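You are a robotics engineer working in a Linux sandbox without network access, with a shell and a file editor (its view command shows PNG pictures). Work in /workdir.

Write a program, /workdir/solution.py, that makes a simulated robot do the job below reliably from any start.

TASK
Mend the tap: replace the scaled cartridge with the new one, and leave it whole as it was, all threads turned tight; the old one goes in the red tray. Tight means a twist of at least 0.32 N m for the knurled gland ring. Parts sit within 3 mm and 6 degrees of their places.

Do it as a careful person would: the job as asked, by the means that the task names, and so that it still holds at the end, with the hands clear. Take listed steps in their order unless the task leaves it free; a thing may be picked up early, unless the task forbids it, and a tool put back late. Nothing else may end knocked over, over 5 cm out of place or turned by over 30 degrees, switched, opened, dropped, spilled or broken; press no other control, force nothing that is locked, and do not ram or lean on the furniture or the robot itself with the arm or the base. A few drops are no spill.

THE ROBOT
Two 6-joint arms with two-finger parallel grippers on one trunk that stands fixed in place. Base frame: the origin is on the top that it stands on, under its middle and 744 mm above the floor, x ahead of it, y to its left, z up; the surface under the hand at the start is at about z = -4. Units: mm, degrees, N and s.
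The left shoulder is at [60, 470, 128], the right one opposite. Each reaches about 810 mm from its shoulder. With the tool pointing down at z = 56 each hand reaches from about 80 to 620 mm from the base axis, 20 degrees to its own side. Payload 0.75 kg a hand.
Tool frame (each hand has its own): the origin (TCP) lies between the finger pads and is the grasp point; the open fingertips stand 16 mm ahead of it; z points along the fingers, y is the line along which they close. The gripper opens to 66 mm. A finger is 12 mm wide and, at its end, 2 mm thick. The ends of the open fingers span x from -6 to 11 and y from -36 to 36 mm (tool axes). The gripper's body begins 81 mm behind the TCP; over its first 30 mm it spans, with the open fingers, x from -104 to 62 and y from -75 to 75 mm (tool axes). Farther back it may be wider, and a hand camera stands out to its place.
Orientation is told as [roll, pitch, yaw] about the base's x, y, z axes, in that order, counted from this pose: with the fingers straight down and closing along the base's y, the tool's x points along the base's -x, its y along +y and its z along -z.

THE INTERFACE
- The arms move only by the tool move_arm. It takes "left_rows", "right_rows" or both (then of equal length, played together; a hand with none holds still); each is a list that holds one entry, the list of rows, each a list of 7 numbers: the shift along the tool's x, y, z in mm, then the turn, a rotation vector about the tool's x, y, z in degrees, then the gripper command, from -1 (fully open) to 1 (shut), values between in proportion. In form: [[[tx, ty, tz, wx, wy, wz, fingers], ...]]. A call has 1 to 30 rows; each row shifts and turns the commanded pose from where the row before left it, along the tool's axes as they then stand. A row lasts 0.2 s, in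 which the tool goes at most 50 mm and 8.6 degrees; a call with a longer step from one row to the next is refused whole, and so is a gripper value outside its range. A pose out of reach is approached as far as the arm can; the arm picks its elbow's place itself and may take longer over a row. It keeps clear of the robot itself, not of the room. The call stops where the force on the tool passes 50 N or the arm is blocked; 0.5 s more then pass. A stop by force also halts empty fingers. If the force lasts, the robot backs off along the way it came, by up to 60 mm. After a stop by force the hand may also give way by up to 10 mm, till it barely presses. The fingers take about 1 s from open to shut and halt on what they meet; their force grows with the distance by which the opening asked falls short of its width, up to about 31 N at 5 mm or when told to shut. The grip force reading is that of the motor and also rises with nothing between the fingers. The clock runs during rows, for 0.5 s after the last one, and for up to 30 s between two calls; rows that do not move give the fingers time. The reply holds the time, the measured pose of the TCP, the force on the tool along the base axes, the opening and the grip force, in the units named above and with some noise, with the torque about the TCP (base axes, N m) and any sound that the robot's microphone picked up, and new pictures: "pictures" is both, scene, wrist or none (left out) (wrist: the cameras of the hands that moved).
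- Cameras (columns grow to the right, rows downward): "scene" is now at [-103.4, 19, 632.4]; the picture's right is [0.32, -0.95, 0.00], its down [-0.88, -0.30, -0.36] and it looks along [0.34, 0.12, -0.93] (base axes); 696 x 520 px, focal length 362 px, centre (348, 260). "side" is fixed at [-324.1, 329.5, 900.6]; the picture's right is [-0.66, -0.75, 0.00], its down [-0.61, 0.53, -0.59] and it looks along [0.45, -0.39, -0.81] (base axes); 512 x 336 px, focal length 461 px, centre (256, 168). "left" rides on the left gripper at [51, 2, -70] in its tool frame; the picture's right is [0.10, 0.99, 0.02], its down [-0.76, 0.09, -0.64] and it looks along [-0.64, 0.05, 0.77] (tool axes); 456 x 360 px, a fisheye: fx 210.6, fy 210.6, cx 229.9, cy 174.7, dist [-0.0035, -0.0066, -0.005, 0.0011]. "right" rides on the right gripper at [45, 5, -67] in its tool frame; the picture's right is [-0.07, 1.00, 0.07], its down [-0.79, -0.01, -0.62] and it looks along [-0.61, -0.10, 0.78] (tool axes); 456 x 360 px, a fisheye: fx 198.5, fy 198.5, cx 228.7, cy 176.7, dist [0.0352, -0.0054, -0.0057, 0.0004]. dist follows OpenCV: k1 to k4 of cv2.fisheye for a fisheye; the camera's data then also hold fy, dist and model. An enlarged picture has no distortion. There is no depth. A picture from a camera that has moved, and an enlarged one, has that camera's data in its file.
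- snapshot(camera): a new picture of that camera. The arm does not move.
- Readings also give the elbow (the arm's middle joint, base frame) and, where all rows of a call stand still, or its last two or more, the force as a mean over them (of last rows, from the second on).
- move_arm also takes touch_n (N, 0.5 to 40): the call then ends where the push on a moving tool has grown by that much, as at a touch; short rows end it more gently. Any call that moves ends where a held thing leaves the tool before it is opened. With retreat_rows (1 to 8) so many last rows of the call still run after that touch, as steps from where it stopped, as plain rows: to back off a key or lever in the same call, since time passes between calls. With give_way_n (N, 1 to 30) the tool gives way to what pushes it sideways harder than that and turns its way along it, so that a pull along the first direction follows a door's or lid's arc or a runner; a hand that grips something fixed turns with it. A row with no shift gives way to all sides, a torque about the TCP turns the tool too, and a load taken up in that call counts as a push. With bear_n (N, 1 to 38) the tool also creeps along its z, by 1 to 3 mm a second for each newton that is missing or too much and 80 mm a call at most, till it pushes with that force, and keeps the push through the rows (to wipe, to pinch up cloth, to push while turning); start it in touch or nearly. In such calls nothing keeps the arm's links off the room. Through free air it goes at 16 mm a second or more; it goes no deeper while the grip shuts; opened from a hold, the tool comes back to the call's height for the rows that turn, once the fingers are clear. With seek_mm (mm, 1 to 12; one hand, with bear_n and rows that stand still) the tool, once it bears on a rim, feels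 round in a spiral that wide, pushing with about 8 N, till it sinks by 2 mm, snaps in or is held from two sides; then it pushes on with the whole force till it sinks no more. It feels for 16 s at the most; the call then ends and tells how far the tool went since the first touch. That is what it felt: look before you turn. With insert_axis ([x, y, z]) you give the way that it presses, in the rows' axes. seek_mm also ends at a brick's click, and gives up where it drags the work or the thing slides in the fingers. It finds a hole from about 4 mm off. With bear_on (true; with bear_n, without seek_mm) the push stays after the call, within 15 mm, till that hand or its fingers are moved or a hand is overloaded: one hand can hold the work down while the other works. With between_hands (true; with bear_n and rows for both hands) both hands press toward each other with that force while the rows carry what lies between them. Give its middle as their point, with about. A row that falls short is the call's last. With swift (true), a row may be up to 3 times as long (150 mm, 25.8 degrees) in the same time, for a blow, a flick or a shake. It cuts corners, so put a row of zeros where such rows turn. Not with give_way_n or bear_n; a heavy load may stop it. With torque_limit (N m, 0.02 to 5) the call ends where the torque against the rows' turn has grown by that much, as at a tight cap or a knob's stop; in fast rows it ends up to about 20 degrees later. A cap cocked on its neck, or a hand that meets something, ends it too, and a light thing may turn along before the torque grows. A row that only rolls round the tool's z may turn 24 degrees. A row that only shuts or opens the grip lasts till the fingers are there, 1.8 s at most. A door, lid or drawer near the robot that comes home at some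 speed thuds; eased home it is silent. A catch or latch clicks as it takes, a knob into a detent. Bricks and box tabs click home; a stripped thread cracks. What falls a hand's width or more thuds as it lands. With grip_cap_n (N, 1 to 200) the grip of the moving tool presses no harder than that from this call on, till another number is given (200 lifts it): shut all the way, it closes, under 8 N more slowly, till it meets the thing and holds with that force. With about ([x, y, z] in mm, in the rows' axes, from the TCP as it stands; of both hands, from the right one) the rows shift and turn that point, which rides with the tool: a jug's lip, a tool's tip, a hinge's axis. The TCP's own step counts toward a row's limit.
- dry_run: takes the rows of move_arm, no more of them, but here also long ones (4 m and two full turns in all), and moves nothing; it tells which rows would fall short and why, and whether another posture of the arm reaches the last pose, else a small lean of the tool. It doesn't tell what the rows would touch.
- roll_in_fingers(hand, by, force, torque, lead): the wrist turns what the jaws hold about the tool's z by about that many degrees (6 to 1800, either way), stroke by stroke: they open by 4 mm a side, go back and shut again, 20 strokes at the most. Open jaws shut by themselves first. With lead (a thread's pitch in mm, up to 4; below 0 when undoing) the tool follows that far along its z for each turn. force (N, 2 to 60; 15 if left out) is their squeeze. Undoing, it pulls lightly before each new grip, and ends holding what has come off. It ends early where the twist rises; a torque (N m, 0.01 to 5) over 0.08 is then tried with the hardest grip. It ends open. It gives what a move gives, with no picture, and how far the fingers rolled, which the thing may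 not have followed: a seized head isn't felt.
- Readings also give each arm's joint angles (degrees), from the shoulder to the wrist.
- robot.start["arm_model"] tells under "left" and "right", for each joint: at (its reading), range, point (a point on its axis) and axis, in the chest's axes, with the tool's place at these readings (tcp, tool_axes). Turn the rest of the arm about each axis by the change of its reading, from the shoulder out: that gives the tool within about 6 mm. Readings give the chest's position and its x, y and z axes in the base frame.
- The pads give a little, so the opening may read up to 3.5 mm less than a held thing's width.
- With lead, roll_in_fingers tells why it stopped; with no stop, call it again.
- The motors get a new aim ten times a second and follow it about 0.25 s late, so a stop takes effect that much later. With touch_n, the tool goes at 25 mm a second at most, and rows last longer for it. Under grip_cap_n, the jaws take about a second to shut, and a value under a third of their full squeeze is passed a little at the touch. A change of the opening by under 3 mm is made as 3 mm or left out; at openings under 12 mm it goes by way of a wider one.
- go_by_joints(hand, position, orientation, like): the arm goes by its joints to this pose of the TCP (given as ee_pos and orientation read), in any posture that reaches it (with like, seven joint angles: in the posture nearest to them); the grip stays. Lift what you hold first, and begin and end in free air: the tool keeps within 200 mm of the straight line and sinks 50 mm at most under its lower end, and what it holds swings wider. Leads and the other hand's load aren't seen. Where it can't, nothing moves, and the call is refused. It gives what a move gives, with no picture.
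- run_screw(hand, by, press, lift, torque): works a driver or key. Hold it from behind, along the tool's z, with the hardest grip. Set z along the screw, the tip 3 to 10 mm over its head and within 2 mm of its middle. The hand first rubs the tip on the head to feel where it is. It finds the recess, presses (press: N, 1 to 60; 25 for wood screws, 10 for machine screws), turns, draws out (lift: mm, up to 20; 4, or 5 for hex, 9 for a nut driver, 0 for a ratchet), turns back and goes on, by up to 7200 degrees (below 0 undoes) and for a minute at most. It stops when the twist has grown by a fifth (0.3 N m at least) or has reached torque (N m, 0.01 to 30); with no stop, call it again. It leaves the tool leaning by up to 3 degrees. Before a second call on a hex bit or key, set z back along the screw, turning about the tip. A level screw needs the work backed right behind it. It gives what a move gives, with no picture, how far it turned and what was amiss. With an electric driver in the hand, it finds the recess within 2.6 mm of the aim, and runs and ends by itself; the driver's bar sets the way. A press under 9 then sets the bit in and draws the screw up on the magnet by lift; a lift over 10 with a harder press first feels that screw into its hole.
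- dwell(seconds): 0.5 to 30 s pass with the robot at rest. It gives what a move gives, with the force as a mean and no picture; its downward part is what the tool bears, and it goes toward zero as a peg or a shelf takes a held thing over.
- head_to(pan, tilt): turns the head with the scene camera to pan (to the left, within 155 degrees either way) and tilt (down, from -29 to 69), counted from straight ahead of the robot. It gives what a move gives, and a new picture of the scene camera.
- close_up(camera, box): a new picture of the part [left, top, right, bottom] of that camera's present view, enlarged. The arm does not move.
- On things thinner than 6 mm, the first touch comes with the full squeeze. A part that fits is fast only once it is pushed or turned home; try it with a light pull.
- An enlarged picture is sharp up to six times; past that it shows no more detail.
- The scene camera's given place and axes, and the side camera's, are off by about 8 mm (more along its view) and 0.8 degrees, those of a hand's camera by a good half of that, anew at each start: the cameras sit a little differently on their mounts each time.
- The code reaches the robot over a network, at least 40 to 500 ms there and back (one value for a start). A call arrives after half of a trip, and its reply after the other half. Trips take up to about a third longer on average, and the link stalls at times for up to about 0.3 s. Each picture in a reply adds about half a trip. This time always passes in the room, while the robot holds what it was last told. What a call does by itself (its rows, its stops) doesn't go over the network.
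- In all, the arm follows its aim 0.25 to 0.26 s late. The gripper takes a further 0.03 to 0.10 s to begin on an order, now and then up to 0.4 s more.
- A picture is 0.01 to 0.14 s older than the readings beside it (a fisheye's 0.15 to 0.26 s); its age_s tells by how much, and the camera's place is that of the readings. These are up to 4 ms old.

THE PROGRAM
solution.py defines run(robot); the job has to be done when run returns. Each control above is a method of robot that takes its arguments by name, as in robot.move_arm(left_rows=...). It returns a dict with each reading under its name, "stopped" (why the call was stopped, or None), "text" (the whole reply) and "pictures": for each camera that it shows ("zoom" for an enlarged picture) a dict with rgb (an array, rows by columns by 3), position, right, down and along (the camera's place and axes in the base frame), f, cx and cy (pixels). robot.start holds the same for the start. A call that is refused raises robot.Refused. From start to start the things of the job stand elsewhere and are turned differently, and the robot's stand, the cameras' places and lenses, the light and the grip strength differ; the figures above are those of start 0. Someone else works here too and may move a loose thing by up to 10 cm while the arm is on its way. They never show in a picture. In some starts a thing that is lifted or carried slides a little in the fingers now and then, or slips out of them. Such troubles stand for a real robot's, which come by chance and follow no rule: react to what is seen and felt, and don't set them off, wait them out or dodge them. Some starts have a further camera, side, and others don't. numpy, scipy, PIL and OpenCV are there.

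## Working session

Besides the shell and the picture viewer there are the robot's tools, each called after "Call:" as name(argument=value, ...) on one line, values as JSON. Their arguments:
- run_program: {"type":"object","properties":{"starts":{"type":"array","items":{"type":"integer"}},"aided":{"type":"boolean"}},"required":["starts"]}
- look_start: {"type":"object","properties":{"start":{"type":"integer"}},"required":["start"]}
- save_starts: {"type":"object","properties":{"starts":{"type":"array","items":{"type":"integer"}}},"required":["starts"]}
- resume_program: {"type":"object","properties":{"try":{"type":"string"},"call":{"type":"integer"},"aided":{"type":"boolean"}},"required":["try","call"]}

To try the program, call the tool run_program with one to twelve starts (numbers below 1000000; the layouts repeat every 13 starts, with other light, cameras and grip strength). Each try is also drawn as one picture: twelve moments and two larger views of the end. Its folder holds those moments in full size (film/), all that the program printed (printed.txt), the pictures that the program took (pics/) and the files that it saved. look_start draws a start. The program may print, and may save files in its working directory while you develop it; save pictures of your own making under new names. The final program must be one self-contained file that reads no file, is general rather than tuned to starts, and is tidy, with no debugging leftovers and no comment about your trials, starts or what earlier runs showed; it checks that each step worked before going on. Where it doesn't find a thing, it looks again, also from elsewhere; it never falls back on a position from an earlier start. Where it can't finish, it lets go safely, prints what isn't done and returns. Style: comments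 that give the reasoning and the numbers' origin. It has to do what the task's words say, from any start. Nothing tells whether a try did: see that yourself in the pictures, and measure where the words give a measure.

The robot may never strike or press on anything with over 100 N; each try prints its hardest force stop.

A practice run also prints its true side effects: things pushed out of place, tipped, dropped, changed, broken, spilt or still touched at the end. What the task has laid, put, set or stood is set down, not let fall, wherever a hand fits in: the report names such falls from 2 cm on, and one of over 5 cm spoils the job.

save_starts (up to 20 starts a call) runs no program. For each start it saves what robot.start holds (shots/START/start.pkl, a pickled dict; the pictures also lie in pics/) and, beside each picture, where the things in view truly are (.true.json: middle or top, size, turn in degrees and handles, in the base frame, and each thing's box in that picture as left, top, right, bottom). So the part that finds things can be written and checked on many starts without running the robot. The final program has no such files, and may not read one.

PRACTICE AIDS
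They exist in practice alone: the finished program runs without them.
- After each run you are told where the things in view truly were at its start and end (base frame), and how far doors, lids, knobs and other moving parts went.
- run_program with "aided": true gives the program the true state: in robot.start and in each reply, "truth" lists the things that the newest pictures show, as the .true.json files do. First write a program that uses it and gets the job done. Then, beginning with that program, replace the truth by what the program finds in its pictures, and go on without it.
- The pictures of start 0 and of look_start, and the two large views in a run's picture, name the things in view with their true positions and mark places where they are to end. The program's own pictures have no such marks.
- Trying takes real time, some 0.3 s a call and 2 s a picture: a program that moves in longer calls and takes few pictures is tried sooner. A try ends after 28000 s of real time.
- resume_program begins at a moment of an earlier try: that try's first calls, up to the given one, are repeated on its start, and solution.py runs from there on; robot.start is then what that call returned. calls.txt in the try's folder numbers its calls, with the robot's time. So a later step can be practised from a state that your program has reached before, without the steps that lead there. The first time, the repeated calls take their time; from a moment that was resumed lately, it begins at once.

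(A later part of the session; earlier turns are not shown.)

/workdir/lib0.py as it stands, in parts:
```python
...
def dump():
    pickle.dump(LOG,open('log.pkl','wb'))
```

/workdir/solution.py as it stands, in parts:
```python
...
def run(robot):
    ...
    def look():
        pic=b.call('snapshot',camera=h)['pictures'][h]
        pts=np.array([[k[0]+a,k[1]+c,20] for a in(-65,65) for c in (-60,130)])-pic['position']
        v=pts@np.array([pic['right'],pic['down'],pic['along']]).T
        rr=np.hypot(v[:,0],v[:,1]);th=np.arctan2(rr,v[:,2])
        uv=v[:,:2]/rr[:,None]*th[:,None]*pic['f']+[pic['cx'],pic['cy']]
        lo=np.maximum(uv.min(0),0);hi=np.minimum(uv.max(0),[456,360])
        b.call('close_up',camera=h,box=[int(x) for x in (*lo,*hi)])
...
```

View /workdir/tmp/a.png

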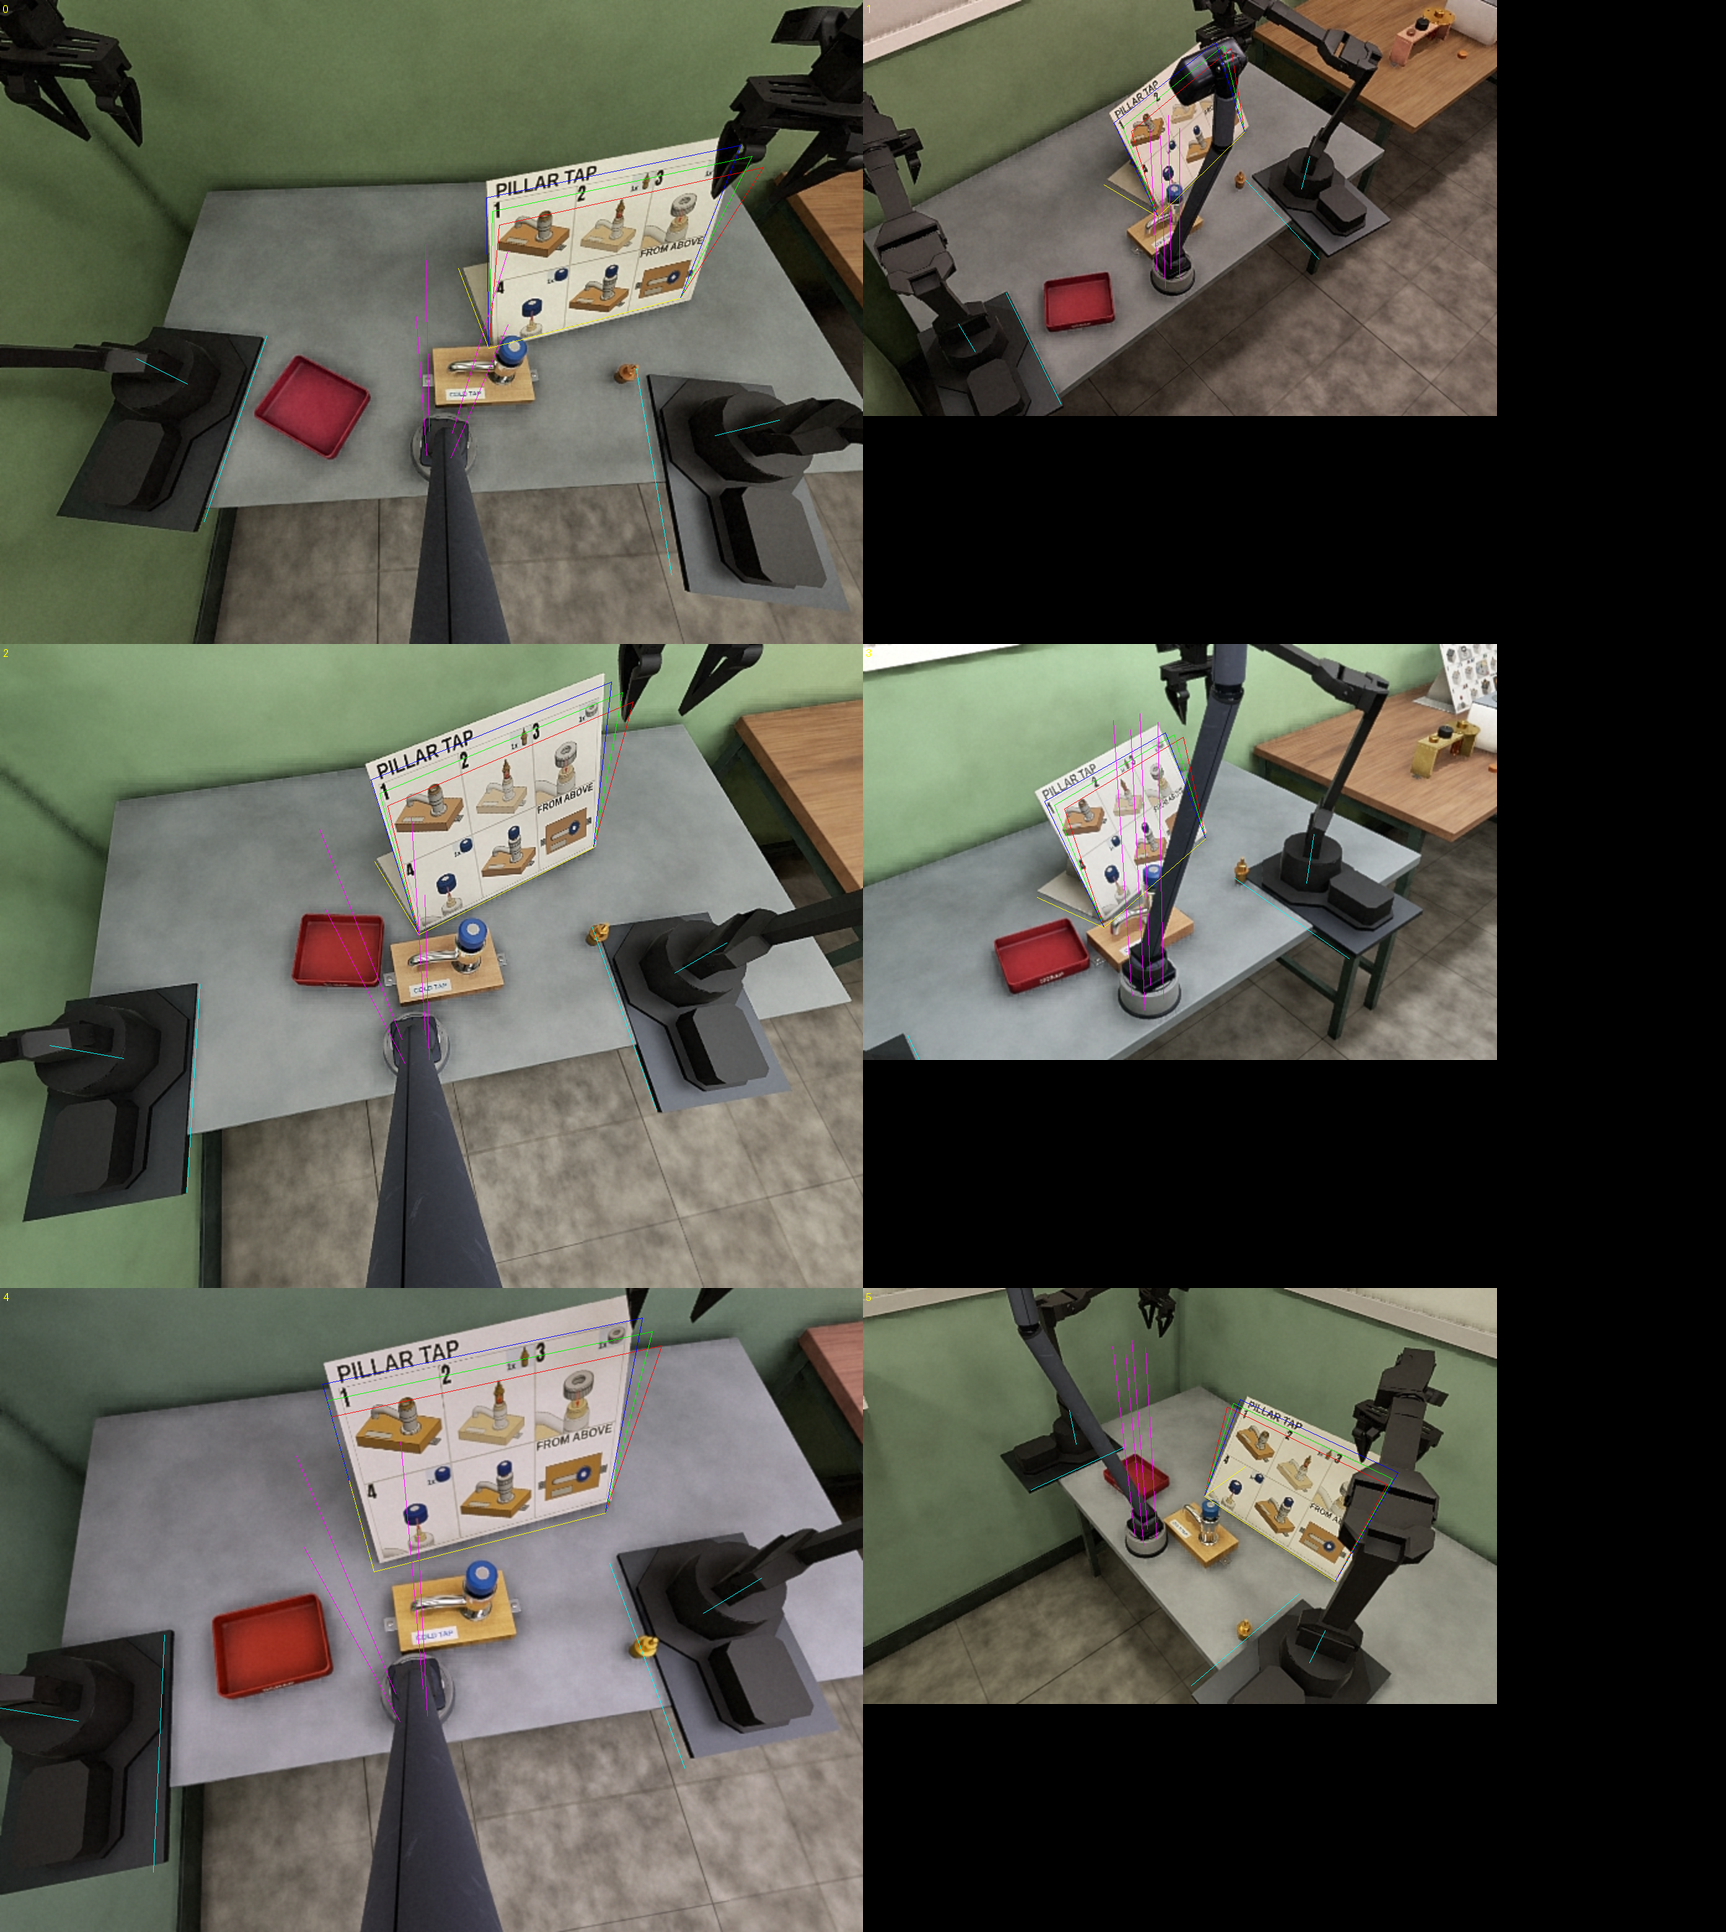

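```bash
mkdir -p /workdir/src /workdir/old; cd /workdir; mv a?.py e?.py lib0.py old/; cat > src/10_base.py <<'E'
import cv2
import numpy as np
from scipy import ndimage
from scipy.optimize import least_squares
from scipy.spatial.transform import Rotation


class Trouble(Exception):
    """A step did not work."""


# ---------------------------------------------------------------- geometry
# A pose is a 4 x 4 matrix. Lengths are in mm, angles in degrees.

UP = np.array([0.0, 0.0, 1.0])
FINGERS_DOWN = np.diag([-1.0, 1.0, -1.0])  # the tool's axes at orientation 0


def turn(vector):
    return cv2.Rodrigues(np.radians(np.asarray(vector, float)))[0]


def turn_vector(matrix):
    return Rotation.from_matrix(matrix[:3, :3]).as_rotvec(degrees=True)


def pose(place=(0, 0, 0), axes=None):
    out = np.eye(4)
    out[:3, 3] = place
    if axes is not None:
        out[:3, :3] = axes
    return out


def nudge(six):
    """The pose of a shift (first three) and a turn (last three)."""
    return pose(six[:3], turn(six[3:]))


def inverse(frame):
    return pose(-frame[:3, 3] @ frame[:3, :3], frame[:3, :3].T)


def carry(frame, points):
    return np.asarray(points, float) @ frame[:3, :3].T + frame[:3, 3]


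def raised(frame, height):
    return pose(UP * height) @ frame


def spun(frame, angle, about):
    """The frame turned about the vertical through a point."""
    return pose(about, turn(UP * angle)) @ pose(-np.asarray(about)) @ frame


def between(first, last, share):
    spin = turn_vector(inverse(first) @ last)
    return pose(first[:3, 3] + share * (last[:3, 3] - first[:3, 3]),
                first[:3, :3] @ turn(spin * share))


def length(vectors):
    return np.linalg.norm(vectors, axis=-1)


def unit(vectors):
    vectors = np.asarray(vectors, float)
    return vectors / (length(vectors)[..., None] + 1e-12)


def bearing(vector):
    return np.degrees(np.arctan2(vector[1], vector[0]))


def wrapped(angle):
    return (angle + 180.0) % 360.0 - 180.0


def circle(radius, height, angles=np.arange(0, 360, 15)):
    a = np.radians(angles)
    return np.c_[radius * np.cos(a), radius * np.sin(a), np.full(len(a), height)]


def tool_down(place, yaw):
    return pose(place, turn(UP * yaw) @ FINGERS_DOWN)


E
cat > src/20_picture.py <<'E'
# ---------------------------------------------------------------- pictures

def told_frame(data):
    """A camera's pose as the robot tells it."""
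    axes = np.array([data["right"], data["down"], data["along"]]).T
    return pose(data["position"], Rotation.from_matrix(axes).as_matrix())


class Picture:
    """A picture without distortion, scaled so that the grey table is (1, 1, 1)."""

    def __init__(self, data, frame):
        self.frame = frame
        self.f = data["f"]
        self.centre = np.array([data["cx"], data["cy"]]) - 0.5  # counted in pixel middles
        raw = np.asarray(data["rgb"], np.float32)
        self.rgb = cv2.GaussianBlur(raw, (0, 0), 0.8) / self.table_colour(raw)
        self.size = np.array(raw.shape[1::-1])
        hsv = cv2.cvtColor(self.rgb, cv2.COLOR_RGB2HSV)
        self.hue, self.saturation, self.value = hsv.transpose(2, 0, 1)

    @staticmethod
    def table_colour(raw):
        """The commonest nearly neutral colour; casts reach a saturation of 0.2."""
        colours = cv2.blur(raw, (5, 5))[::4, ::4].reshape(-1, 3) + 1
        top = colours.max(1)
        neutral = (top > 65) & (colours.min(1) > 0.73 * top)
        if neutral.sum() < 100:
            return np.full(3, 140, np.float32)
        colours = colours[neutral]
        tints = colours / colours.sum(1, keepdims=True)
        off = length(tints - np.median(tints, axis=0))
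        return np.median(colours[off <= np.median(off)], axis=0)

    def pixels(self, points, frame=None):
        """Where points show; `frame` is the camera's pose in their axes."""
        frame = self.frame if frame is None else frame
        seen = (np.asarray(points, float) - frame[:3, 3]) @ frame[:3, :3]
        return seen[..., :2] / np.maximum(seen[..., 2:], 1.0) * self.f + self.centre

    def rays(self, pixels):
        flat = (np.asarray(pixels, float) - self.centre) / self.f
        return flat @ self.frame[:3, :2].T + self.frame[:3, 2]

    def on_level(self, pixels, height):
        rays = self.rays(pixels)
        return self.frame[:3, 3] + rays * (height - self.frame[2, 3]) / rays[..., 2:]

    def shows(self, pixels, margin=3):
        return ((pixels >= margin) & (pixels <= self.size - 1 - margin)).all(-1)

    def coloured(self, colour):
        hue, spread, saturation = colour
        return ((abs(wrapped(self.hue - hue)) < spread)
                & (self.saturation > saturation) & (self.value > 0.2))

    def black(self, grow=7):
        """The robot's own parts, with a border."""
        mask = ((self.value < 0.4) & (self.saturation * self.value < 0.1)).astype(np.uint8)
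        return cv2.dilate(mask, np.ones((grow, grow), np.uint8))

    def covered(self, solids, frame=None):
        """The mask of convex solids, each given by its points."""
        mask = np.zeros(self.value.shape, np.uint8)
        for points in solids:
            corners = np.clip(self.pixels(points, frame), -9999, 9999).astype(np.int32)
            cv2.fillConvexPoly(mask, cv2.convexHull(corners), 1)
        return mask


def sample(image, pixels):
    pixels = np.asarray(pixels, np.float32)
    grid = pixels.reshape(len(pixels), -1, 2)
    values = cv2.remap(image, grid, None, cv2.INTER_LINEAR, borderMode=cv2.BORDER_REPLICATE)
    return values.reshape(pixels.shape[:-1] + image.shape[2:])


def peak_places(profiles, steps):
    """Place (to a fraction of a step) and height of each profile's greatest value."""
    best = profiles[:, 1:-1].argmax(1) + 1
    before, peak, after = (profiles[np.arange(len(best)), best + k] for k in (-1, 0, 1))
    fraction = np.clip((before - after) / (2 * (before - 2 * peak + after) - 1e-9), -1, 1)
    return steps[best] + fraction * (steps[1] - steps[0]), peak


def edge_normals(picture, points, tangents, frame):
    pixels = picture.pixels(points, frame)
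    along = unit(picture.pixels(points + 0.1 * tangents, frame) - pixels)
    return pixels, np.c_[-along[:, 1], along[:, 0]]


def steepest_fall(image, pixels, normals, reach):
    """Where, within `reach` pixels along each normal, the image falls most, and how fast."""
    steps = np.arange(-reach - 1, reach + 1.01, 0.5)
    values = sample(image, pixels[:, None] + normals[:, None] * steps[:, None])
    offsets, fall = peak_places(-2 * ndimage.gaussian_filter1d(values, 1.5, axis=1, order=1), steps)
    return pixels + normals * offsets[:, None], fall


def line_points(first, last, count):
    """Points along an edge, short of its corners, and its direction at each."""
    first, last = np.array(first, float), np.array(last, float)
    shares = np.linspace(0.05, 0.95, count)[:, None]
    return first + shares * (last - first), np.tile(unit(last - first), (count, 1))


E
cat > src/30_tapfit.py <<'E'
# ---------------------------------------------------------------- the tap as a gauge
# The tap's frame: origin on the table under the pillar, x along the spout.
# Sizes were measured in close-ups and hold for a knob 40 mm wide; the whole
# tap is some percent larger or smaller, and that scale is found each time.

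BLOCK_X, BLOCK_Y, BLOCK_TOP = (-52.3, 118.9), (-52.3, 52.3), 25.5
LABEL_X, LABEL_Y = (33.3, 100.5), (26.5, 45.9)
KNOB_EDGE = (20.0, 136.3)  # radius and height of the seated knob's upper edge
PILLAR = np.vstack([circle(27, 25), circle(26, 106), circle(23, 143)])
SPOUT = np.array([[x, y, z] for x in (0, 98) for y in (-11, 11) for z in (46, 88)])

# Hue, its spread and least saturation, after balancing on the table's grey.
WOOD = (34, 20, 0.22)
BLUE = (218, 35, 0.4)
BRASS = (37, 20, 0.4)
RED = (0, 19, 0.5)


def corners_of(xs, ys):
    return np.array([(xs[0], ys[0]), (xs[1], ys[0]), (xs[1], ys[1]), (xs[0], ys[1])])


def tap_edges(eye, with_knob):
    """Points and directions of the edges across which wood ends or the knob begins."""
    edges = []
    block = corners_of(BLOCK_X, BLOCK_Y)
    for first, last in zip(block, np.roll(block, -1, 0)):
        outward = np.array([last[1] - first[1], first[0] - last[0]])
        height = 0 if (eye[:2] - first) @ outward > 0 else BLOCK_TOP  # is that side in view?
        edges.append(line_points([*first, height], [*last, height], 40))
    label = corners_of(LABEL_X, LABEL_Y)[::-1]
    for first, last in zip(label, np.roll(label, -1, 0)):
        edges.append(line_points([*first, BLOCK_TOP], [*last, BLOCK_TOP], int(length(last - first) / 3)))
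    if with_knob:
        near = np.degrees(np.arccos(min(1, KNOB_EDGE[0] / length(eye[:2])))) + 10
        far_arc = bearing(eye) + np.linspace(near, 360 - near, 40)
        edges.append((circle(*KNOB_EDGE, far_arc), circle(1, 0, far_arc - 90)))
    return [np.vstack(column) for column in zip(*edges)]


def sight_tap(picture, frame, with_knob, reaches, hidden=None):
    """Refines `frame`, the camera's pose in the tap's frame, on the tap's edges.

    Gives the pose, a weight matrix (the root of its information) and the share
    of the unhidden edge points that lie within a pixel of the model.
    """
    warmth = picture.rgb[..., 0] - picture.rgb[..., 2]
    robot = picture.black() if hidden is None else picture.black() | hidden
    for reach in reaches:
        points, tangents = tap_edges(frame[:3, 3], with_knob)
        pixels, normals = edge_normals(picture, points, tangents, frame)
        behind_tap = sample(picture.covered([PILLAR, SPOUT], frame), pixels) > 0
        in_view = (picture.shows(pixels) & (sample(robot, pixels) == 0)
                   & (~behind_tap | (points[:, 2] > BLOCK_TOP + 1)))
        found, fall = steepest_fall(warmth, pixels, normals, reach)
        use = in_view & (fall > 0.025)
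        if use.sum() < 60:
            return frame, np.zeros((6, 6)), 0.0

        def misses(six):
            off = picture.pixels(points[use], nudge(six) @ frame) - found[use]
            # The weak pull towards the guess settles what few edges leave open.
            return np.r_[(off * normals[use]).sum(1), 0.05 * six]

        fit = least_squares(misses, np.zeros(6), loss="cauchy", f_scale=reach / 6, max_nfev=25)
        frame = nudge(fit.x) @ frame
    # Edge errors go together along an edge, so count them as 1 px each, and
    # add what the arm's model leaves over: 0.25 mm and 0.1 degrees.
    spread = np.linalg.inv(fit.jac.T @ fit.jac) + np.diag([0.25] * 3 + [0.1] * 3) ** 2
    weight = np.linalg.cholesky(np.linalg.inv(spread)).T
    return frame, weight, (abs(fit.fun[:-6]) < 1.0).sum() / in_view.sum()


def aim_at_block(picture, frame):
    """Swings the camera's pose so that the block's outline covers most wood."""
    box = np.array([[*corner, z] for corner in corners_of(BLOCK_X, BLOCK_Y) for z in (0, BLOCK_TOP)])
    block = picture.covered([box], frame)[::4, ::4]
    border = cv2.dilate(block, np.ones((9, 9), np.uint8))
    template = (2.0 * block - border) * (1 - picture.covered([PILLAR, SPOUT], frame)[::4, ::4])
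    reach = int(picture.f * 0.25 / 4)  # readings and mount are off by 12 degrees at the most
    wood = np.pad(picture.coloured(WOOD)[::4, ::4].astype(np.float32), reach)
    match = cv2.matchTemplate(wood, template.astype(np.float32), cv2.TM_CCORR)
    shift = 4.0 * (np.array(cv2.minMaxLoc(match)[3]) - reach)
    middle = picture.pixels(box.mean(0), frame) - picture.centre
    seen, expected = unit([*(middle + shift), picture.f]), unit([*middle, picture.f])
    return frame @ pose(axes=turn(np.degrees(np.cross(seen, expected))))


def tap_guesses(picture, table):
    """Poses of the tap, best first: a blue blob with the block's wood round its foot."""
    wood = cv2.blur(picture.coloured(WOOD).astype(np.float32), (3, 3))
    x, y = (grid.ravel() for grid in np.mgrid[-80:148:6, -81:82:6])
    on_block = (x > BLOCK_X[0]) & (x < BLOCK_X[1]) & (abs(y) < BLOCK_Y[1])
    points = np.c_[x, y, np.full(len(x), BLOCK_TOP)]
    _, _, stats, middles = cv2.connectedComponentsWithStats(picture.coloured(BLUE).astype(np.uint8))
    guesses = []
    for middle in middles[1:][stats[1:, cv2.CC_STAT_AREA] > 60]:
        place = picture.on_level(middle, table + KNOB_EDGE[1] - 7)
        frames = [pose([*place[:2], table], turn(UP * yaw)) for yaw in range(0, 360, 3)]
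        woods = [sample(wood, picture.pixels(carry(frame, points))) for frame in frames]
        scores = [seen[on_block].mean() - seen[~on_block].mean() for seen in woods]
        guesses.append((max(scores), frames[int(np.argmax(scores))]))
    return [frame for score, frame in sorted(guesses, key=lambda g: -g[0]) if score > 0.25]


# The end of a finger in the tool's frame: an edge along x in the pad's plane.
TIP_X, TIP_Z = (-1.8, 8.2), 16.3


def sight_fingertips(picture):
    """The rays (camera axes) to the corner of each open finger that is uppermost in the picture."""
    fine = cv2.resize(picture.value, None, fx=3, fy=3, interpolation=cv2.INTER_CUBIC)
    dark = cv2.morphologyEx((fine < 0.55).astype(np.uint8), cv2.MORPH_OPEN, np.ones((5, 5), np.uint8))
    return dark


E
cat > src/40_arm.py <<'E'
# ---------------------------------------------------------------- an arm

JOINTS = [0, 1, 3, 4, 5, 6]  # the third of the seven readings is no joint
OPENING = 66.0


class Arm:
    """Moves one hand to true poses.

    The true joint angles are the motors' plus `offsets`, which the survey
    finds. Friction lets each motor trail its command by up to a degree; these
    lags are learnt for both directions and added to the commands.
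    """

    def __init__(self, robot, side):
        self.robot, self.side = robot, side
        model, chest = robot.start["arm_model"][side], np.array(robot.start["chest position"])
        self.at = np.array(model["at"])[JOINTS]
        self.ranges = np.array(model["range"])[JOINTS]
        self.points = np.array(model["point"])[JOINTS] + chest
        self.axes = unit(np.array(model["axis"])[JOINTS])
        self.tool_at = pose(model["tcp"] + chest,
                            Rotation.from_matrix(np.array(model["tool_axes"]).T).as_matrix())
        self.shoulder = self.points[1]
        self.offsets = np.zeros(6)
        half_band = np.array([0.17, 0.6, 0.4, 0.17, 0.35, 0.22])
        self.lags = np.array([-half_band, half_band])
        self.grip = -1.0
        self.note(robot.start)
        self.command = self.read
        self.lens = robot.start["pictures"][side]
        self.told_mount = inverse(self.read) @ told_frame(self.lens)
        self.mount = self.told_mount

    def chain(self, angles):
        """The tool's pose at these joint angles, and its change per degree of each."""
        frame, points, axes = np.eye(4), [], []
        for point, axis, angle in zip(self.points, self.axes, angles - self.at):
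            points.append(carry(frame, point))
            axes.append(frame[:3, :3] @ axis)
            spin = turn(axis * angle)
            frame = frame @ pose(point - spin @ point, spin)
        tool = frame @ self.tool_at
        return tool, np.hstack([np.radians(np.cross(axes, tool[:3, 3] - points)), axes]).T

    def solve(self, goal, angles):
        """Joint angles near `angles` that give the pose, or None."""
        for _ in range(40):
            tool, rates = self.chain(angles)
            miss = np.r_[goal[:3, 3] - tool[:3, 3], turn_vector(goal @ inverse(tool))]
            if abs(miss).max() < 1e-3:
                return angles
            step = np.linalg.lstsq(rates, miss, rcond=1e-4)[0]
            angles = angles + step * min(1, 25 / abs(step).max())
        return None

    def motors_for(self, goal, near):
        angles = self.solve(goal, near + self.offsets)
        if angles is None:
            raise Trouble(f"the {self.side} hand cannot reach {goal[:3, 3].round()}")
        return angles - self.offsets

    @property
    def tool(self):
        return self.chain(self.motors + self.offsets)[0]

    def note(self, reply):
        def reading(name):
            return np.array(reply[f"{self.side}_{name}"], float)

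        axes = Rotation.from_euler("xyz", reading("orientation"), degrees=True).as_matrix()
        self.read = pose(reading("ee_pos"), axes @ FINGERS_DOWN)
        told = reading("joint angles")[JOINTS]
        solved = self.solve(self.read, told)  # the pose is read more finely than the angles
        self.motors = told if solved is None else solved
        self.force, self.torque = reading("force"), reading("ft_torque")
        self.width, self.squeeze = float(reading("gripper_width")), float(reading("grasp_force"))
        self.stopped, self.text = reply["stopped"], reply["text"]

    def lag(self):
        aimed = self.solve(self.command, self.motors)
        return np.zeros(6) if aimed is None else aimed - self.motors

    def send(self, commands, **options):
        """Runs through commanded poses, one to a row, till a call is stopped."""
        for first in range(0, len(commands), 30):
            rows = []
            for command in commands[first:first + 30]:
                step = inverse(self.command) @ command
                rows.append([*step[:3, 3].tolist(), *turn_vector(step).tolist(), self.grip])
                self.command = command
            self.note(self.robot.move_arm(**{f"{self.side}_rows": [rows]}, **options))
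            if self.stopped:
                self.command = self.read
                return

    def drive(self, postures, learn=True, **options):
        """Runs through motor angles, one posture to a row, leading each joint by its lag."""
        start, lag = self.motors, self.lag()
        last, ways, commands = start, np.zeros(6), []
        for posture in postures:
            moves = abs(posture - last) > 0.04
            ways = np.where(moves, np.sign(posture - last), ways)
            last = np.where(moves, posture, last)
            middle, half = self.lags.mean(0), (self.lags[1] - self.lags[0]) / 2
            lag = np.where(moves, middle + 0.85 * ways * half, lag)
            commands.append(self.chain(posture + lag)[0])
        self.send(commands + commands[-1:], **options)
        if learn and not self.stopped:
            lag = self.lag()
            for joint in np.flatnonzero(ways):
                end, way = int(ways[joint] > 0), ways[joint]
                moved = (self.motors[joint] - start[joint]) * way > 0.08
                if moved or (lag[joint] - self.lags[end, joint]) * way > 0:
                    self.lags[end, joint] += 0.8 * np.clip(lag[joint] - self.lags[end, joint], -1, 1)
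                if not moved:
                    self.lags[end, joint] += 0.04 * way

    def line(self, goal, step=25.0, **options):
        """Goes straight to a true pose, `step` mm to a row at the most."""
        start = self.tool
        count = int(max(length(goal[:3, 3] - start[:3, 3]) / step,
                        length(turn_vector(inverse(start) @ goal)) / 6.0)) + 1
        postures = [self.motors]
        for share in np.linspace(0, 1, count + 1)[1:]:
            postures.append(self.motors_for(between(start, goal, share), postures[-1]))
        self.drive(postures[1:], **options)

    def settle(self, goal, within=0.5, tries=6):
        for _ in range(tries):
            miss = inverse(goal) @ self.tool
            if length(miss[:3, 3]) < within and length(turn_vector(miss)) < 2 * within:
                return
            self.line(goal, 3.0)

    def by_joints(self, goal, posture):
        """Goes to a pose as the motors read it; afterwards the commanded pose is known."""
        angles = Rotation.from_matrix(goal[:3, :3] @ FINGERS_DOWN).as_euler("xyz", degrees=True)
        self.note(self.robot.go_by_joints(hand=self.side, position=goal[:3, 3].tolist(),
                                          orientation=angles.tolist(), like=np.insert(posture, 2, 0).tolist()))
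        self.command = self.read if self.stopped else goal

    def fingers(self, opening, **options):
        self.grip = float(np.clip(1 - 2 * opening / OPENING, -1, 1))
        self.send([self.command] * 2, **options)


E
cat > src/50_survey.py <<'E'
# ---------------------------------------------------------------- the survey

class Survey:
    """Finds together where the tap is and how the arms and the cameras are off.

    The tap is screwed down, so each picture of its block gives a camera's true
    pose. Joint offsets and a camera's seat on its bracket explain these poses
    to about 0.3 mm and 0.1 degrees.
    """

    # How far each unknown may be off: the tap's x, y, z, yaw and scale (%); a
    # camera's shift and turn in its own axes; an arm's joint offsets.
    SPREADS = {"tap": [50, 50, 7, 30, 3], "scene": [7, 7, 15, 0.7, 0.7, 0.7],
               "left": [5, 5, 9, 0.4, 0.4, 0.4, 0.8, 0.8, 0.8, 3, 2, 2],
               "right": [5, 5, 9, 0.4, 0.4, 0.4, 0.8, 0.8, 0.8, 3, 2, 2]}

    def __init__(self, robot, arms):
        self.robot, self.arms = robot, arms
        self.first_guess = self.tap = pose(UP * -4.0)  # the table is at about -4
        self.scale, self.scene_seat = 1.0, np.eye(4)
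        self.spreads = np.concatenate(list(self.SPREADS.values()))
        self.unknowns = np.zeros(len(self.spreads))
        self.sightings, self.finger_seats = [], {}
        self.head = robot.start["pictures"]["scene"]

    @property
    def table(self):
        return self.tap[2, 3]

    def on_tap(self, points):
        return carry(self.tap, np.asarray(points, float) * self.scale)

    def from_tap(self, frame):
        """A pose in the frame and at the scale of the tap's model."""
        out = inverse(self.tap) @ frame
        out[:3, 3] /= self.scale
        return out

    def adopt(self, unknowns):
        self.unknowns = unknowns
        tap, scene, left, right = np.split(unknowns, [5, 11, 23])
        self.tap = self.first_guess @ pose(tap[:3], turn(UP * tap[3]))
        self.scale = 1 + tap[4] / 100
        self.scene_seat = nudge(scene)
        for arm, own in ((self.arms["left"], left), (self.arms["right"], right)):
            arm.mount, arm.offsets = arm.told_mount @ nudge(own[:6]), own[6:]

    def camera(self, name, state=None):
        """A camera's true pose, now or in an earlier state of the head or the motors."""
        if name == "scene":
            return (told_frame(self.head) if state is None else state) @ self.scene_seat
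        arm = self.arms[name]
        return arm.chain((arm.motors if state is None else state) + arm.offsets)[0] @ arm.mount

    def misses(self, unknowns):
        self.adopt(unknowns)
        out = [unknowns / self.spreads]
        for name, state, seen, weight in self.sightings:
            off = self.from_tap(self.camera(name, state)) @ inverse(seen)
            out.append(weight @ np.r_[off[:3, 3], turn_vector(off)])
        for side, miss in self.finger_seats.items():
            out.append(miss(self.arms[side].mount))
        return np.concatenate(out)

    def refit(self):
        self.adopt(least_squares(self.misses, self.unknowns, x_scale=self.spreads,
                                 loss="soft_l1", f_scale=3, max_nfev=8, ftol=1e-3).x)

    def overview(self, pan=None):
        reply = (self.robot.snapshot(camera="scene") if pan is None
                 else self.robot.head_to(pan=pan, tilt=68))
        self.head = reply["pictures"]["scene"]
        return Picture(self.head, self.camera("scene"))

    def close_up(self, name, points):
        """An enlarged picture that takes in these points."""
        frame = self.camera(name)
        seen = carry(inverse(frame), points)
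        flat = np.clip(seen[:, :2] / np.maximum(seen[:, 2:], 1), -1.3, 1.3)
        window = np.array([flat.min(0), flat.max(0)])
        lens = self.head if name == "scene" else self.arms[name].lens
        box = window
        if name != "scene":
            # The robot shows what spans the box's corners once the fisheye's
            # bend (radius = angle, near enough) is taken out.
            box = np.arctan(window)
            for _ in range(12):
                corners = corners_of(*box.T)
                corners = unit(corners) * np.tan(np.minimum(length(corners), 1.3))[:, None]
                box = box + 0.25 * (window - [corners.min(0), corners.max(0)]).clip(-0.3, 0.3)
        size = np.array(lens["rgb"].shape[1::-1])
        box = box * lens["f"] + [lens["cx"], lens["cy"]]
        low = np.clip(box[0], 0, size - 24)
        high = np.clip(box[1], low + 24, size)
        data = self.robot.close_up(camera=name, box=[int(v) for v in (*low, *high)])["pictures"]["zoom"]
        return Picture(data, frame)

    def sight(self, name, with_knob=False, rough=False):
        """Looks at the block and, if its edges fit, adds what that tells."""
        margin = 35 if rough else 10
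        outline = [[x, y, z] for x in (BLOCK_X[0] - margin, BLOCK_X[1] + margin)
                   for y in (BLOCK_Y[0] - margin, BLOCK_Y[1] + margin) for z in (0, BLOCK_TOP)]
        picture = self.close_up(name, self.on_tap(np.vstack([outline, PILLAR]) if with_knob else outline))
        guess = self.from_tap(picture.frame)
        if rough:
            guess = aim_at_block(picture, guess)
        reaches = (30, 20, 12, 6, 3) if rough else (12, 6, 3)
        seen, weight, share = sight_tap(picture, guess, with_knob, reaches)
        if share < 0.7:
            return False
        state = told_frame(self.head) if name == "scene" else self.arms[name].motors
        self.sightings.append((name, state, seen, weight))
        self.refit()
        return True


E
cat > dev.py <<'E'


# ---- DEV ONLY
import pickle, time, traceback
LOG = []
OUT = []
np.set_printoptions(precision=2, suppress=True, linewidth=200)
def say(*a):
    OUT.append(f"[{len(LOG)-1}] " + " ".join(str(round(float(x), 2)) if isinstance(x, (float, np.floating)) else str(x) for x in a))
def truth():
    for e in LOG[::-1]:
        if e['r'].get('truth'):
            return {t['name']: t for t in e['r']['truth'][::-1]}
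    return {}
def saytruth():
    say('TRUTH', *[f"{n.split()[0]}:{t.get('centre') or t.get('top')} y{t['yaw']:.0f} t{t.get('tilt')}".replace('.0','') for n, t in truth().items() if n != 'leaflet'])
class Spy:
    def __init__(s, robot):
        s._r = robot; s.start = robot.start; s.Refused = robot.Refused
        LOG.append(dict(n='start', k={}, r=robot.start))
    def __getattr__(s, n):
        def f(**k):
            try: r = getattr(s._r, n)(**k)
            except s.Refused as e:
                say('REFUSED', n, e); raise
            LOG.append(dict(n=n, k=k, r=r))
            return r
        return f
_note = Arm.note
def note(s, reply):
    _note(s, reply)
    T = s.tool; e = Rotation.from_matrix(T[:3, :3] @ FINGERS_DOWN).as_euler('xyz', degrees=True)
    ex = [l for l in reply['text'].split('\n') if not l.startswith(('left_', 'right_', 'chest', 'head', 'clock', 'left joints', 'right joints', 'stops so far'))]
    say('   ', s.side[0], 't', reply['clock'], T[:3, 3].round(1), e.round(1), 'F', s.force, 'Tz', s.torque[2], 'w', s.width, s.squeeze, *ex)
Arm.note = note
_pinit = Picture.__init__
def pinit(s, data, frame):
    _pinit(s, data, frame); s.index = len(LOG) - 1
    if LOG:
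        LOG[-1]['frame'] = frame
        if SV: LOG[-1].update(tap=SV[0].tap, scale=SV[0].scale, tools={k: a.tool for k, a in SV[0].arms.items()}, widths={k: a.width for k, a in SV[0].arms.items()})
Picture.__init__ = pinit
SV = []
_sinit = Survey.__init__
def sinit(s, *a):
    _sinit(s, *a); SV.append(s)
Survey.__init__ = sinit
_st = sight_tap
def sight_tap(picture, frame, *a, **k):
    o = _st(picture, frame, *a, **k)
    d = o[0] @ inverse(frame)
    say('sight share', o[2], 'moved', carry(d, [0, 0, 100]) - [0, 0, 100], turn_vector(d))
    return o
_run = run
def run(robot):
    t0 = time.process_time()
    try: _run(Spy(robot))
    except Exception:
        say(traceback.format_exc()); print(traceback.format_exc()[-400:])
    finally:
        if SV: say('survey', SV[0].tap[:3, 3], SV[0].scale * 100, *np.split(SV[0].unknowns, [5, 11, 17, 23, 29])[1:])
        say('cpu', time.process_time() - t0)
        open('out.txt', 'w').write('\n'.join(OUT) + '\n'); pickle.dump(LOG, open('log.pkl', 'wb'))
E
cat > x1.py <<'E'
def run(robot):
    arms={s:Arm(robot,s) for s in('left','right')};sv=Survey(robot,arms)
    for a in arms.values():
        a.by_joints(tool_down([260,np.sign(a.shoulder[1])*440,370],0),a.motors)
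    pic=sv.overview(0)
    for g in tap_guesses(pic,-4):
        sv.first_guess=sv.tap=g
        if sv.sight('scene',True,True): break
    say('tap',sv.tap[:3,3],sv.scale);saytruth()
    a=arms['right'];h='right'
    def go(p,yaw,step=25,fine=None):
        G=tool_down(p,yaw);say('GO',np.array(p),yaw);a.line(G,step)
        if fine:a.settle(G,fine)
    def hand(): sv.close_up(h,carry(a.tool,[[x,y,z] for x in(-25,25) for y in(-38,38) for z in(0,50)]))
    def scene(): sv.close_up('scene',carry(a.tool,[[x,y,z] for x in(-45,45) for y in(-45,45) for z in(0,50)]));saytruth()
    go([150,-300,340],30)
    go(sv.on_tap([10,0,250]),30);sv.sight(h,True,True)
    for p,yaw in(([0,0,195],-30),([60,-30,200],20),([0,0,185],100),([-70,0,140],60)):
        go(sv.on_tap(p),yaw);sv.sight(h,True,True);hand()
        say('survey', sv.tap[:3, 3], sv.scale*100,sv.unknowns[23:])
    go(sv.on_tap([-50,0,190]),20)
    go(sv.on_tap([0,0,175]),20,fine=.5);sv.sight(h,True)
    go(sv.on_tap([0,0,165]),20,fine=.5)
    go(sv.on_tap([0,0,136]),20,4,fine=.5);hand();scene()
    a.fingers(0);hand()
    p=a.tool[:3,3]
    for dz in(2,4,6,8,10,12,15,20):
        a.line(tool_down(p+UP*dz,20),2,learn=False)
    go(p+UP*35,20);hand();scene()
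    go([20,-220,p[2]+35],60)
    z=sv.table+(p[2]-sv.on_tap([0,0,117])[2])
    go([20,-220,z+8],60,15,fine=1)
    for dz in(4,2,1,0,-1):
        a.line(tool_down([20,-220,z+dz],60),2,learn=False)
    hand();a.fingers(66);hand();go([20,-220,z+50],60,10);hand();scene()
    go([20,-220,190],60)
    go(sv.on_tap([0,0,175]),20,fine=.5);sv.sight(h)
    sv.close_up(h,sv.on_tap(np.vstack([circle(30,80),circle(25,135)])))
    sv.close_up('scene',sv.on_tap(np.vstack([circle(30,50),circle(25,135)])))
    go(sv.on_tap([0,0,107]),20,4,fine=.5);hand();scene()
    a.fingers(0);hand()
    for k in range(7):
        for i in range(3):
            a.drive([a.motors-[0,0,0,0,0,j*6] for j in range(1,3 if i==0 else 10)],learn=False)
        scene()
        a.fingers(58)
        go(sv.on_tap([0,0,107+.67*(k+1)]),20,fine=.5)
        a.fingers(0)
E
cat > build.sh <<'E'
#!/bin/bash
# build.sh            -> final solution;  build.sh dev [x.py] -> with logging (and an experiment's run)
cd /workdir
if [ -z "$1" ]; then cat src/*.py > solution.py; else cat src/*.py $2 dev.py > solution.py; fi
python3 -c "import ast;ast.parse(open('solution.py').read())"; cat src/*.py > core.py
E
chmod +x build.sh; ./build.sh dev x1.py
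```

```text
(no output)
```

Call:
run_program(starts=[1], aided=true)

```text
start 1: the program ran to its end; ended at 226 s after 163 calls; force stops 0; side effects: cw gland is still touched; cw gland was turned back after it was tightened; picture: runs/006_start1/film.png
truly, at the start (base frame, mm): new cartridge middle [67.0, -342.0, 23.0], turned -125.0 degrees; knurled gland ring middle [107.0, -121.0, 89.0], turned -99.0 degrees; blue tap knob middle [107.0, -121.0, 121.0], turned -99.0 degrees; red tray top [142.0, 188.0, -4.0], turned -80.0 degrees; leaflet middle [336.0, -167.0, 132.0], turned -92.0 degrees
truly, at the end (base frame, mm): new cartridge middle [67.0, -342.0, 23.0], turned -125.0 degrees; knurled gland ring middle [107.0, -121.0, 93.0], turned 16.0 degrees; blue tap knob middle [14.0, -218.0, 4.0], turned -60.0 degrees; scaled cartridge middle [107.0, -121.0, 92.0], turned -99.0 degrees; red tray top [142.0, 188.0, -4.0], turned -80.0 degrees; leaflet middle [336.0, -167.0, 132.0], turned -92.0 degrees; red tray middle [142.0, 188.0, 7.0], turned -80.0 degrees
```

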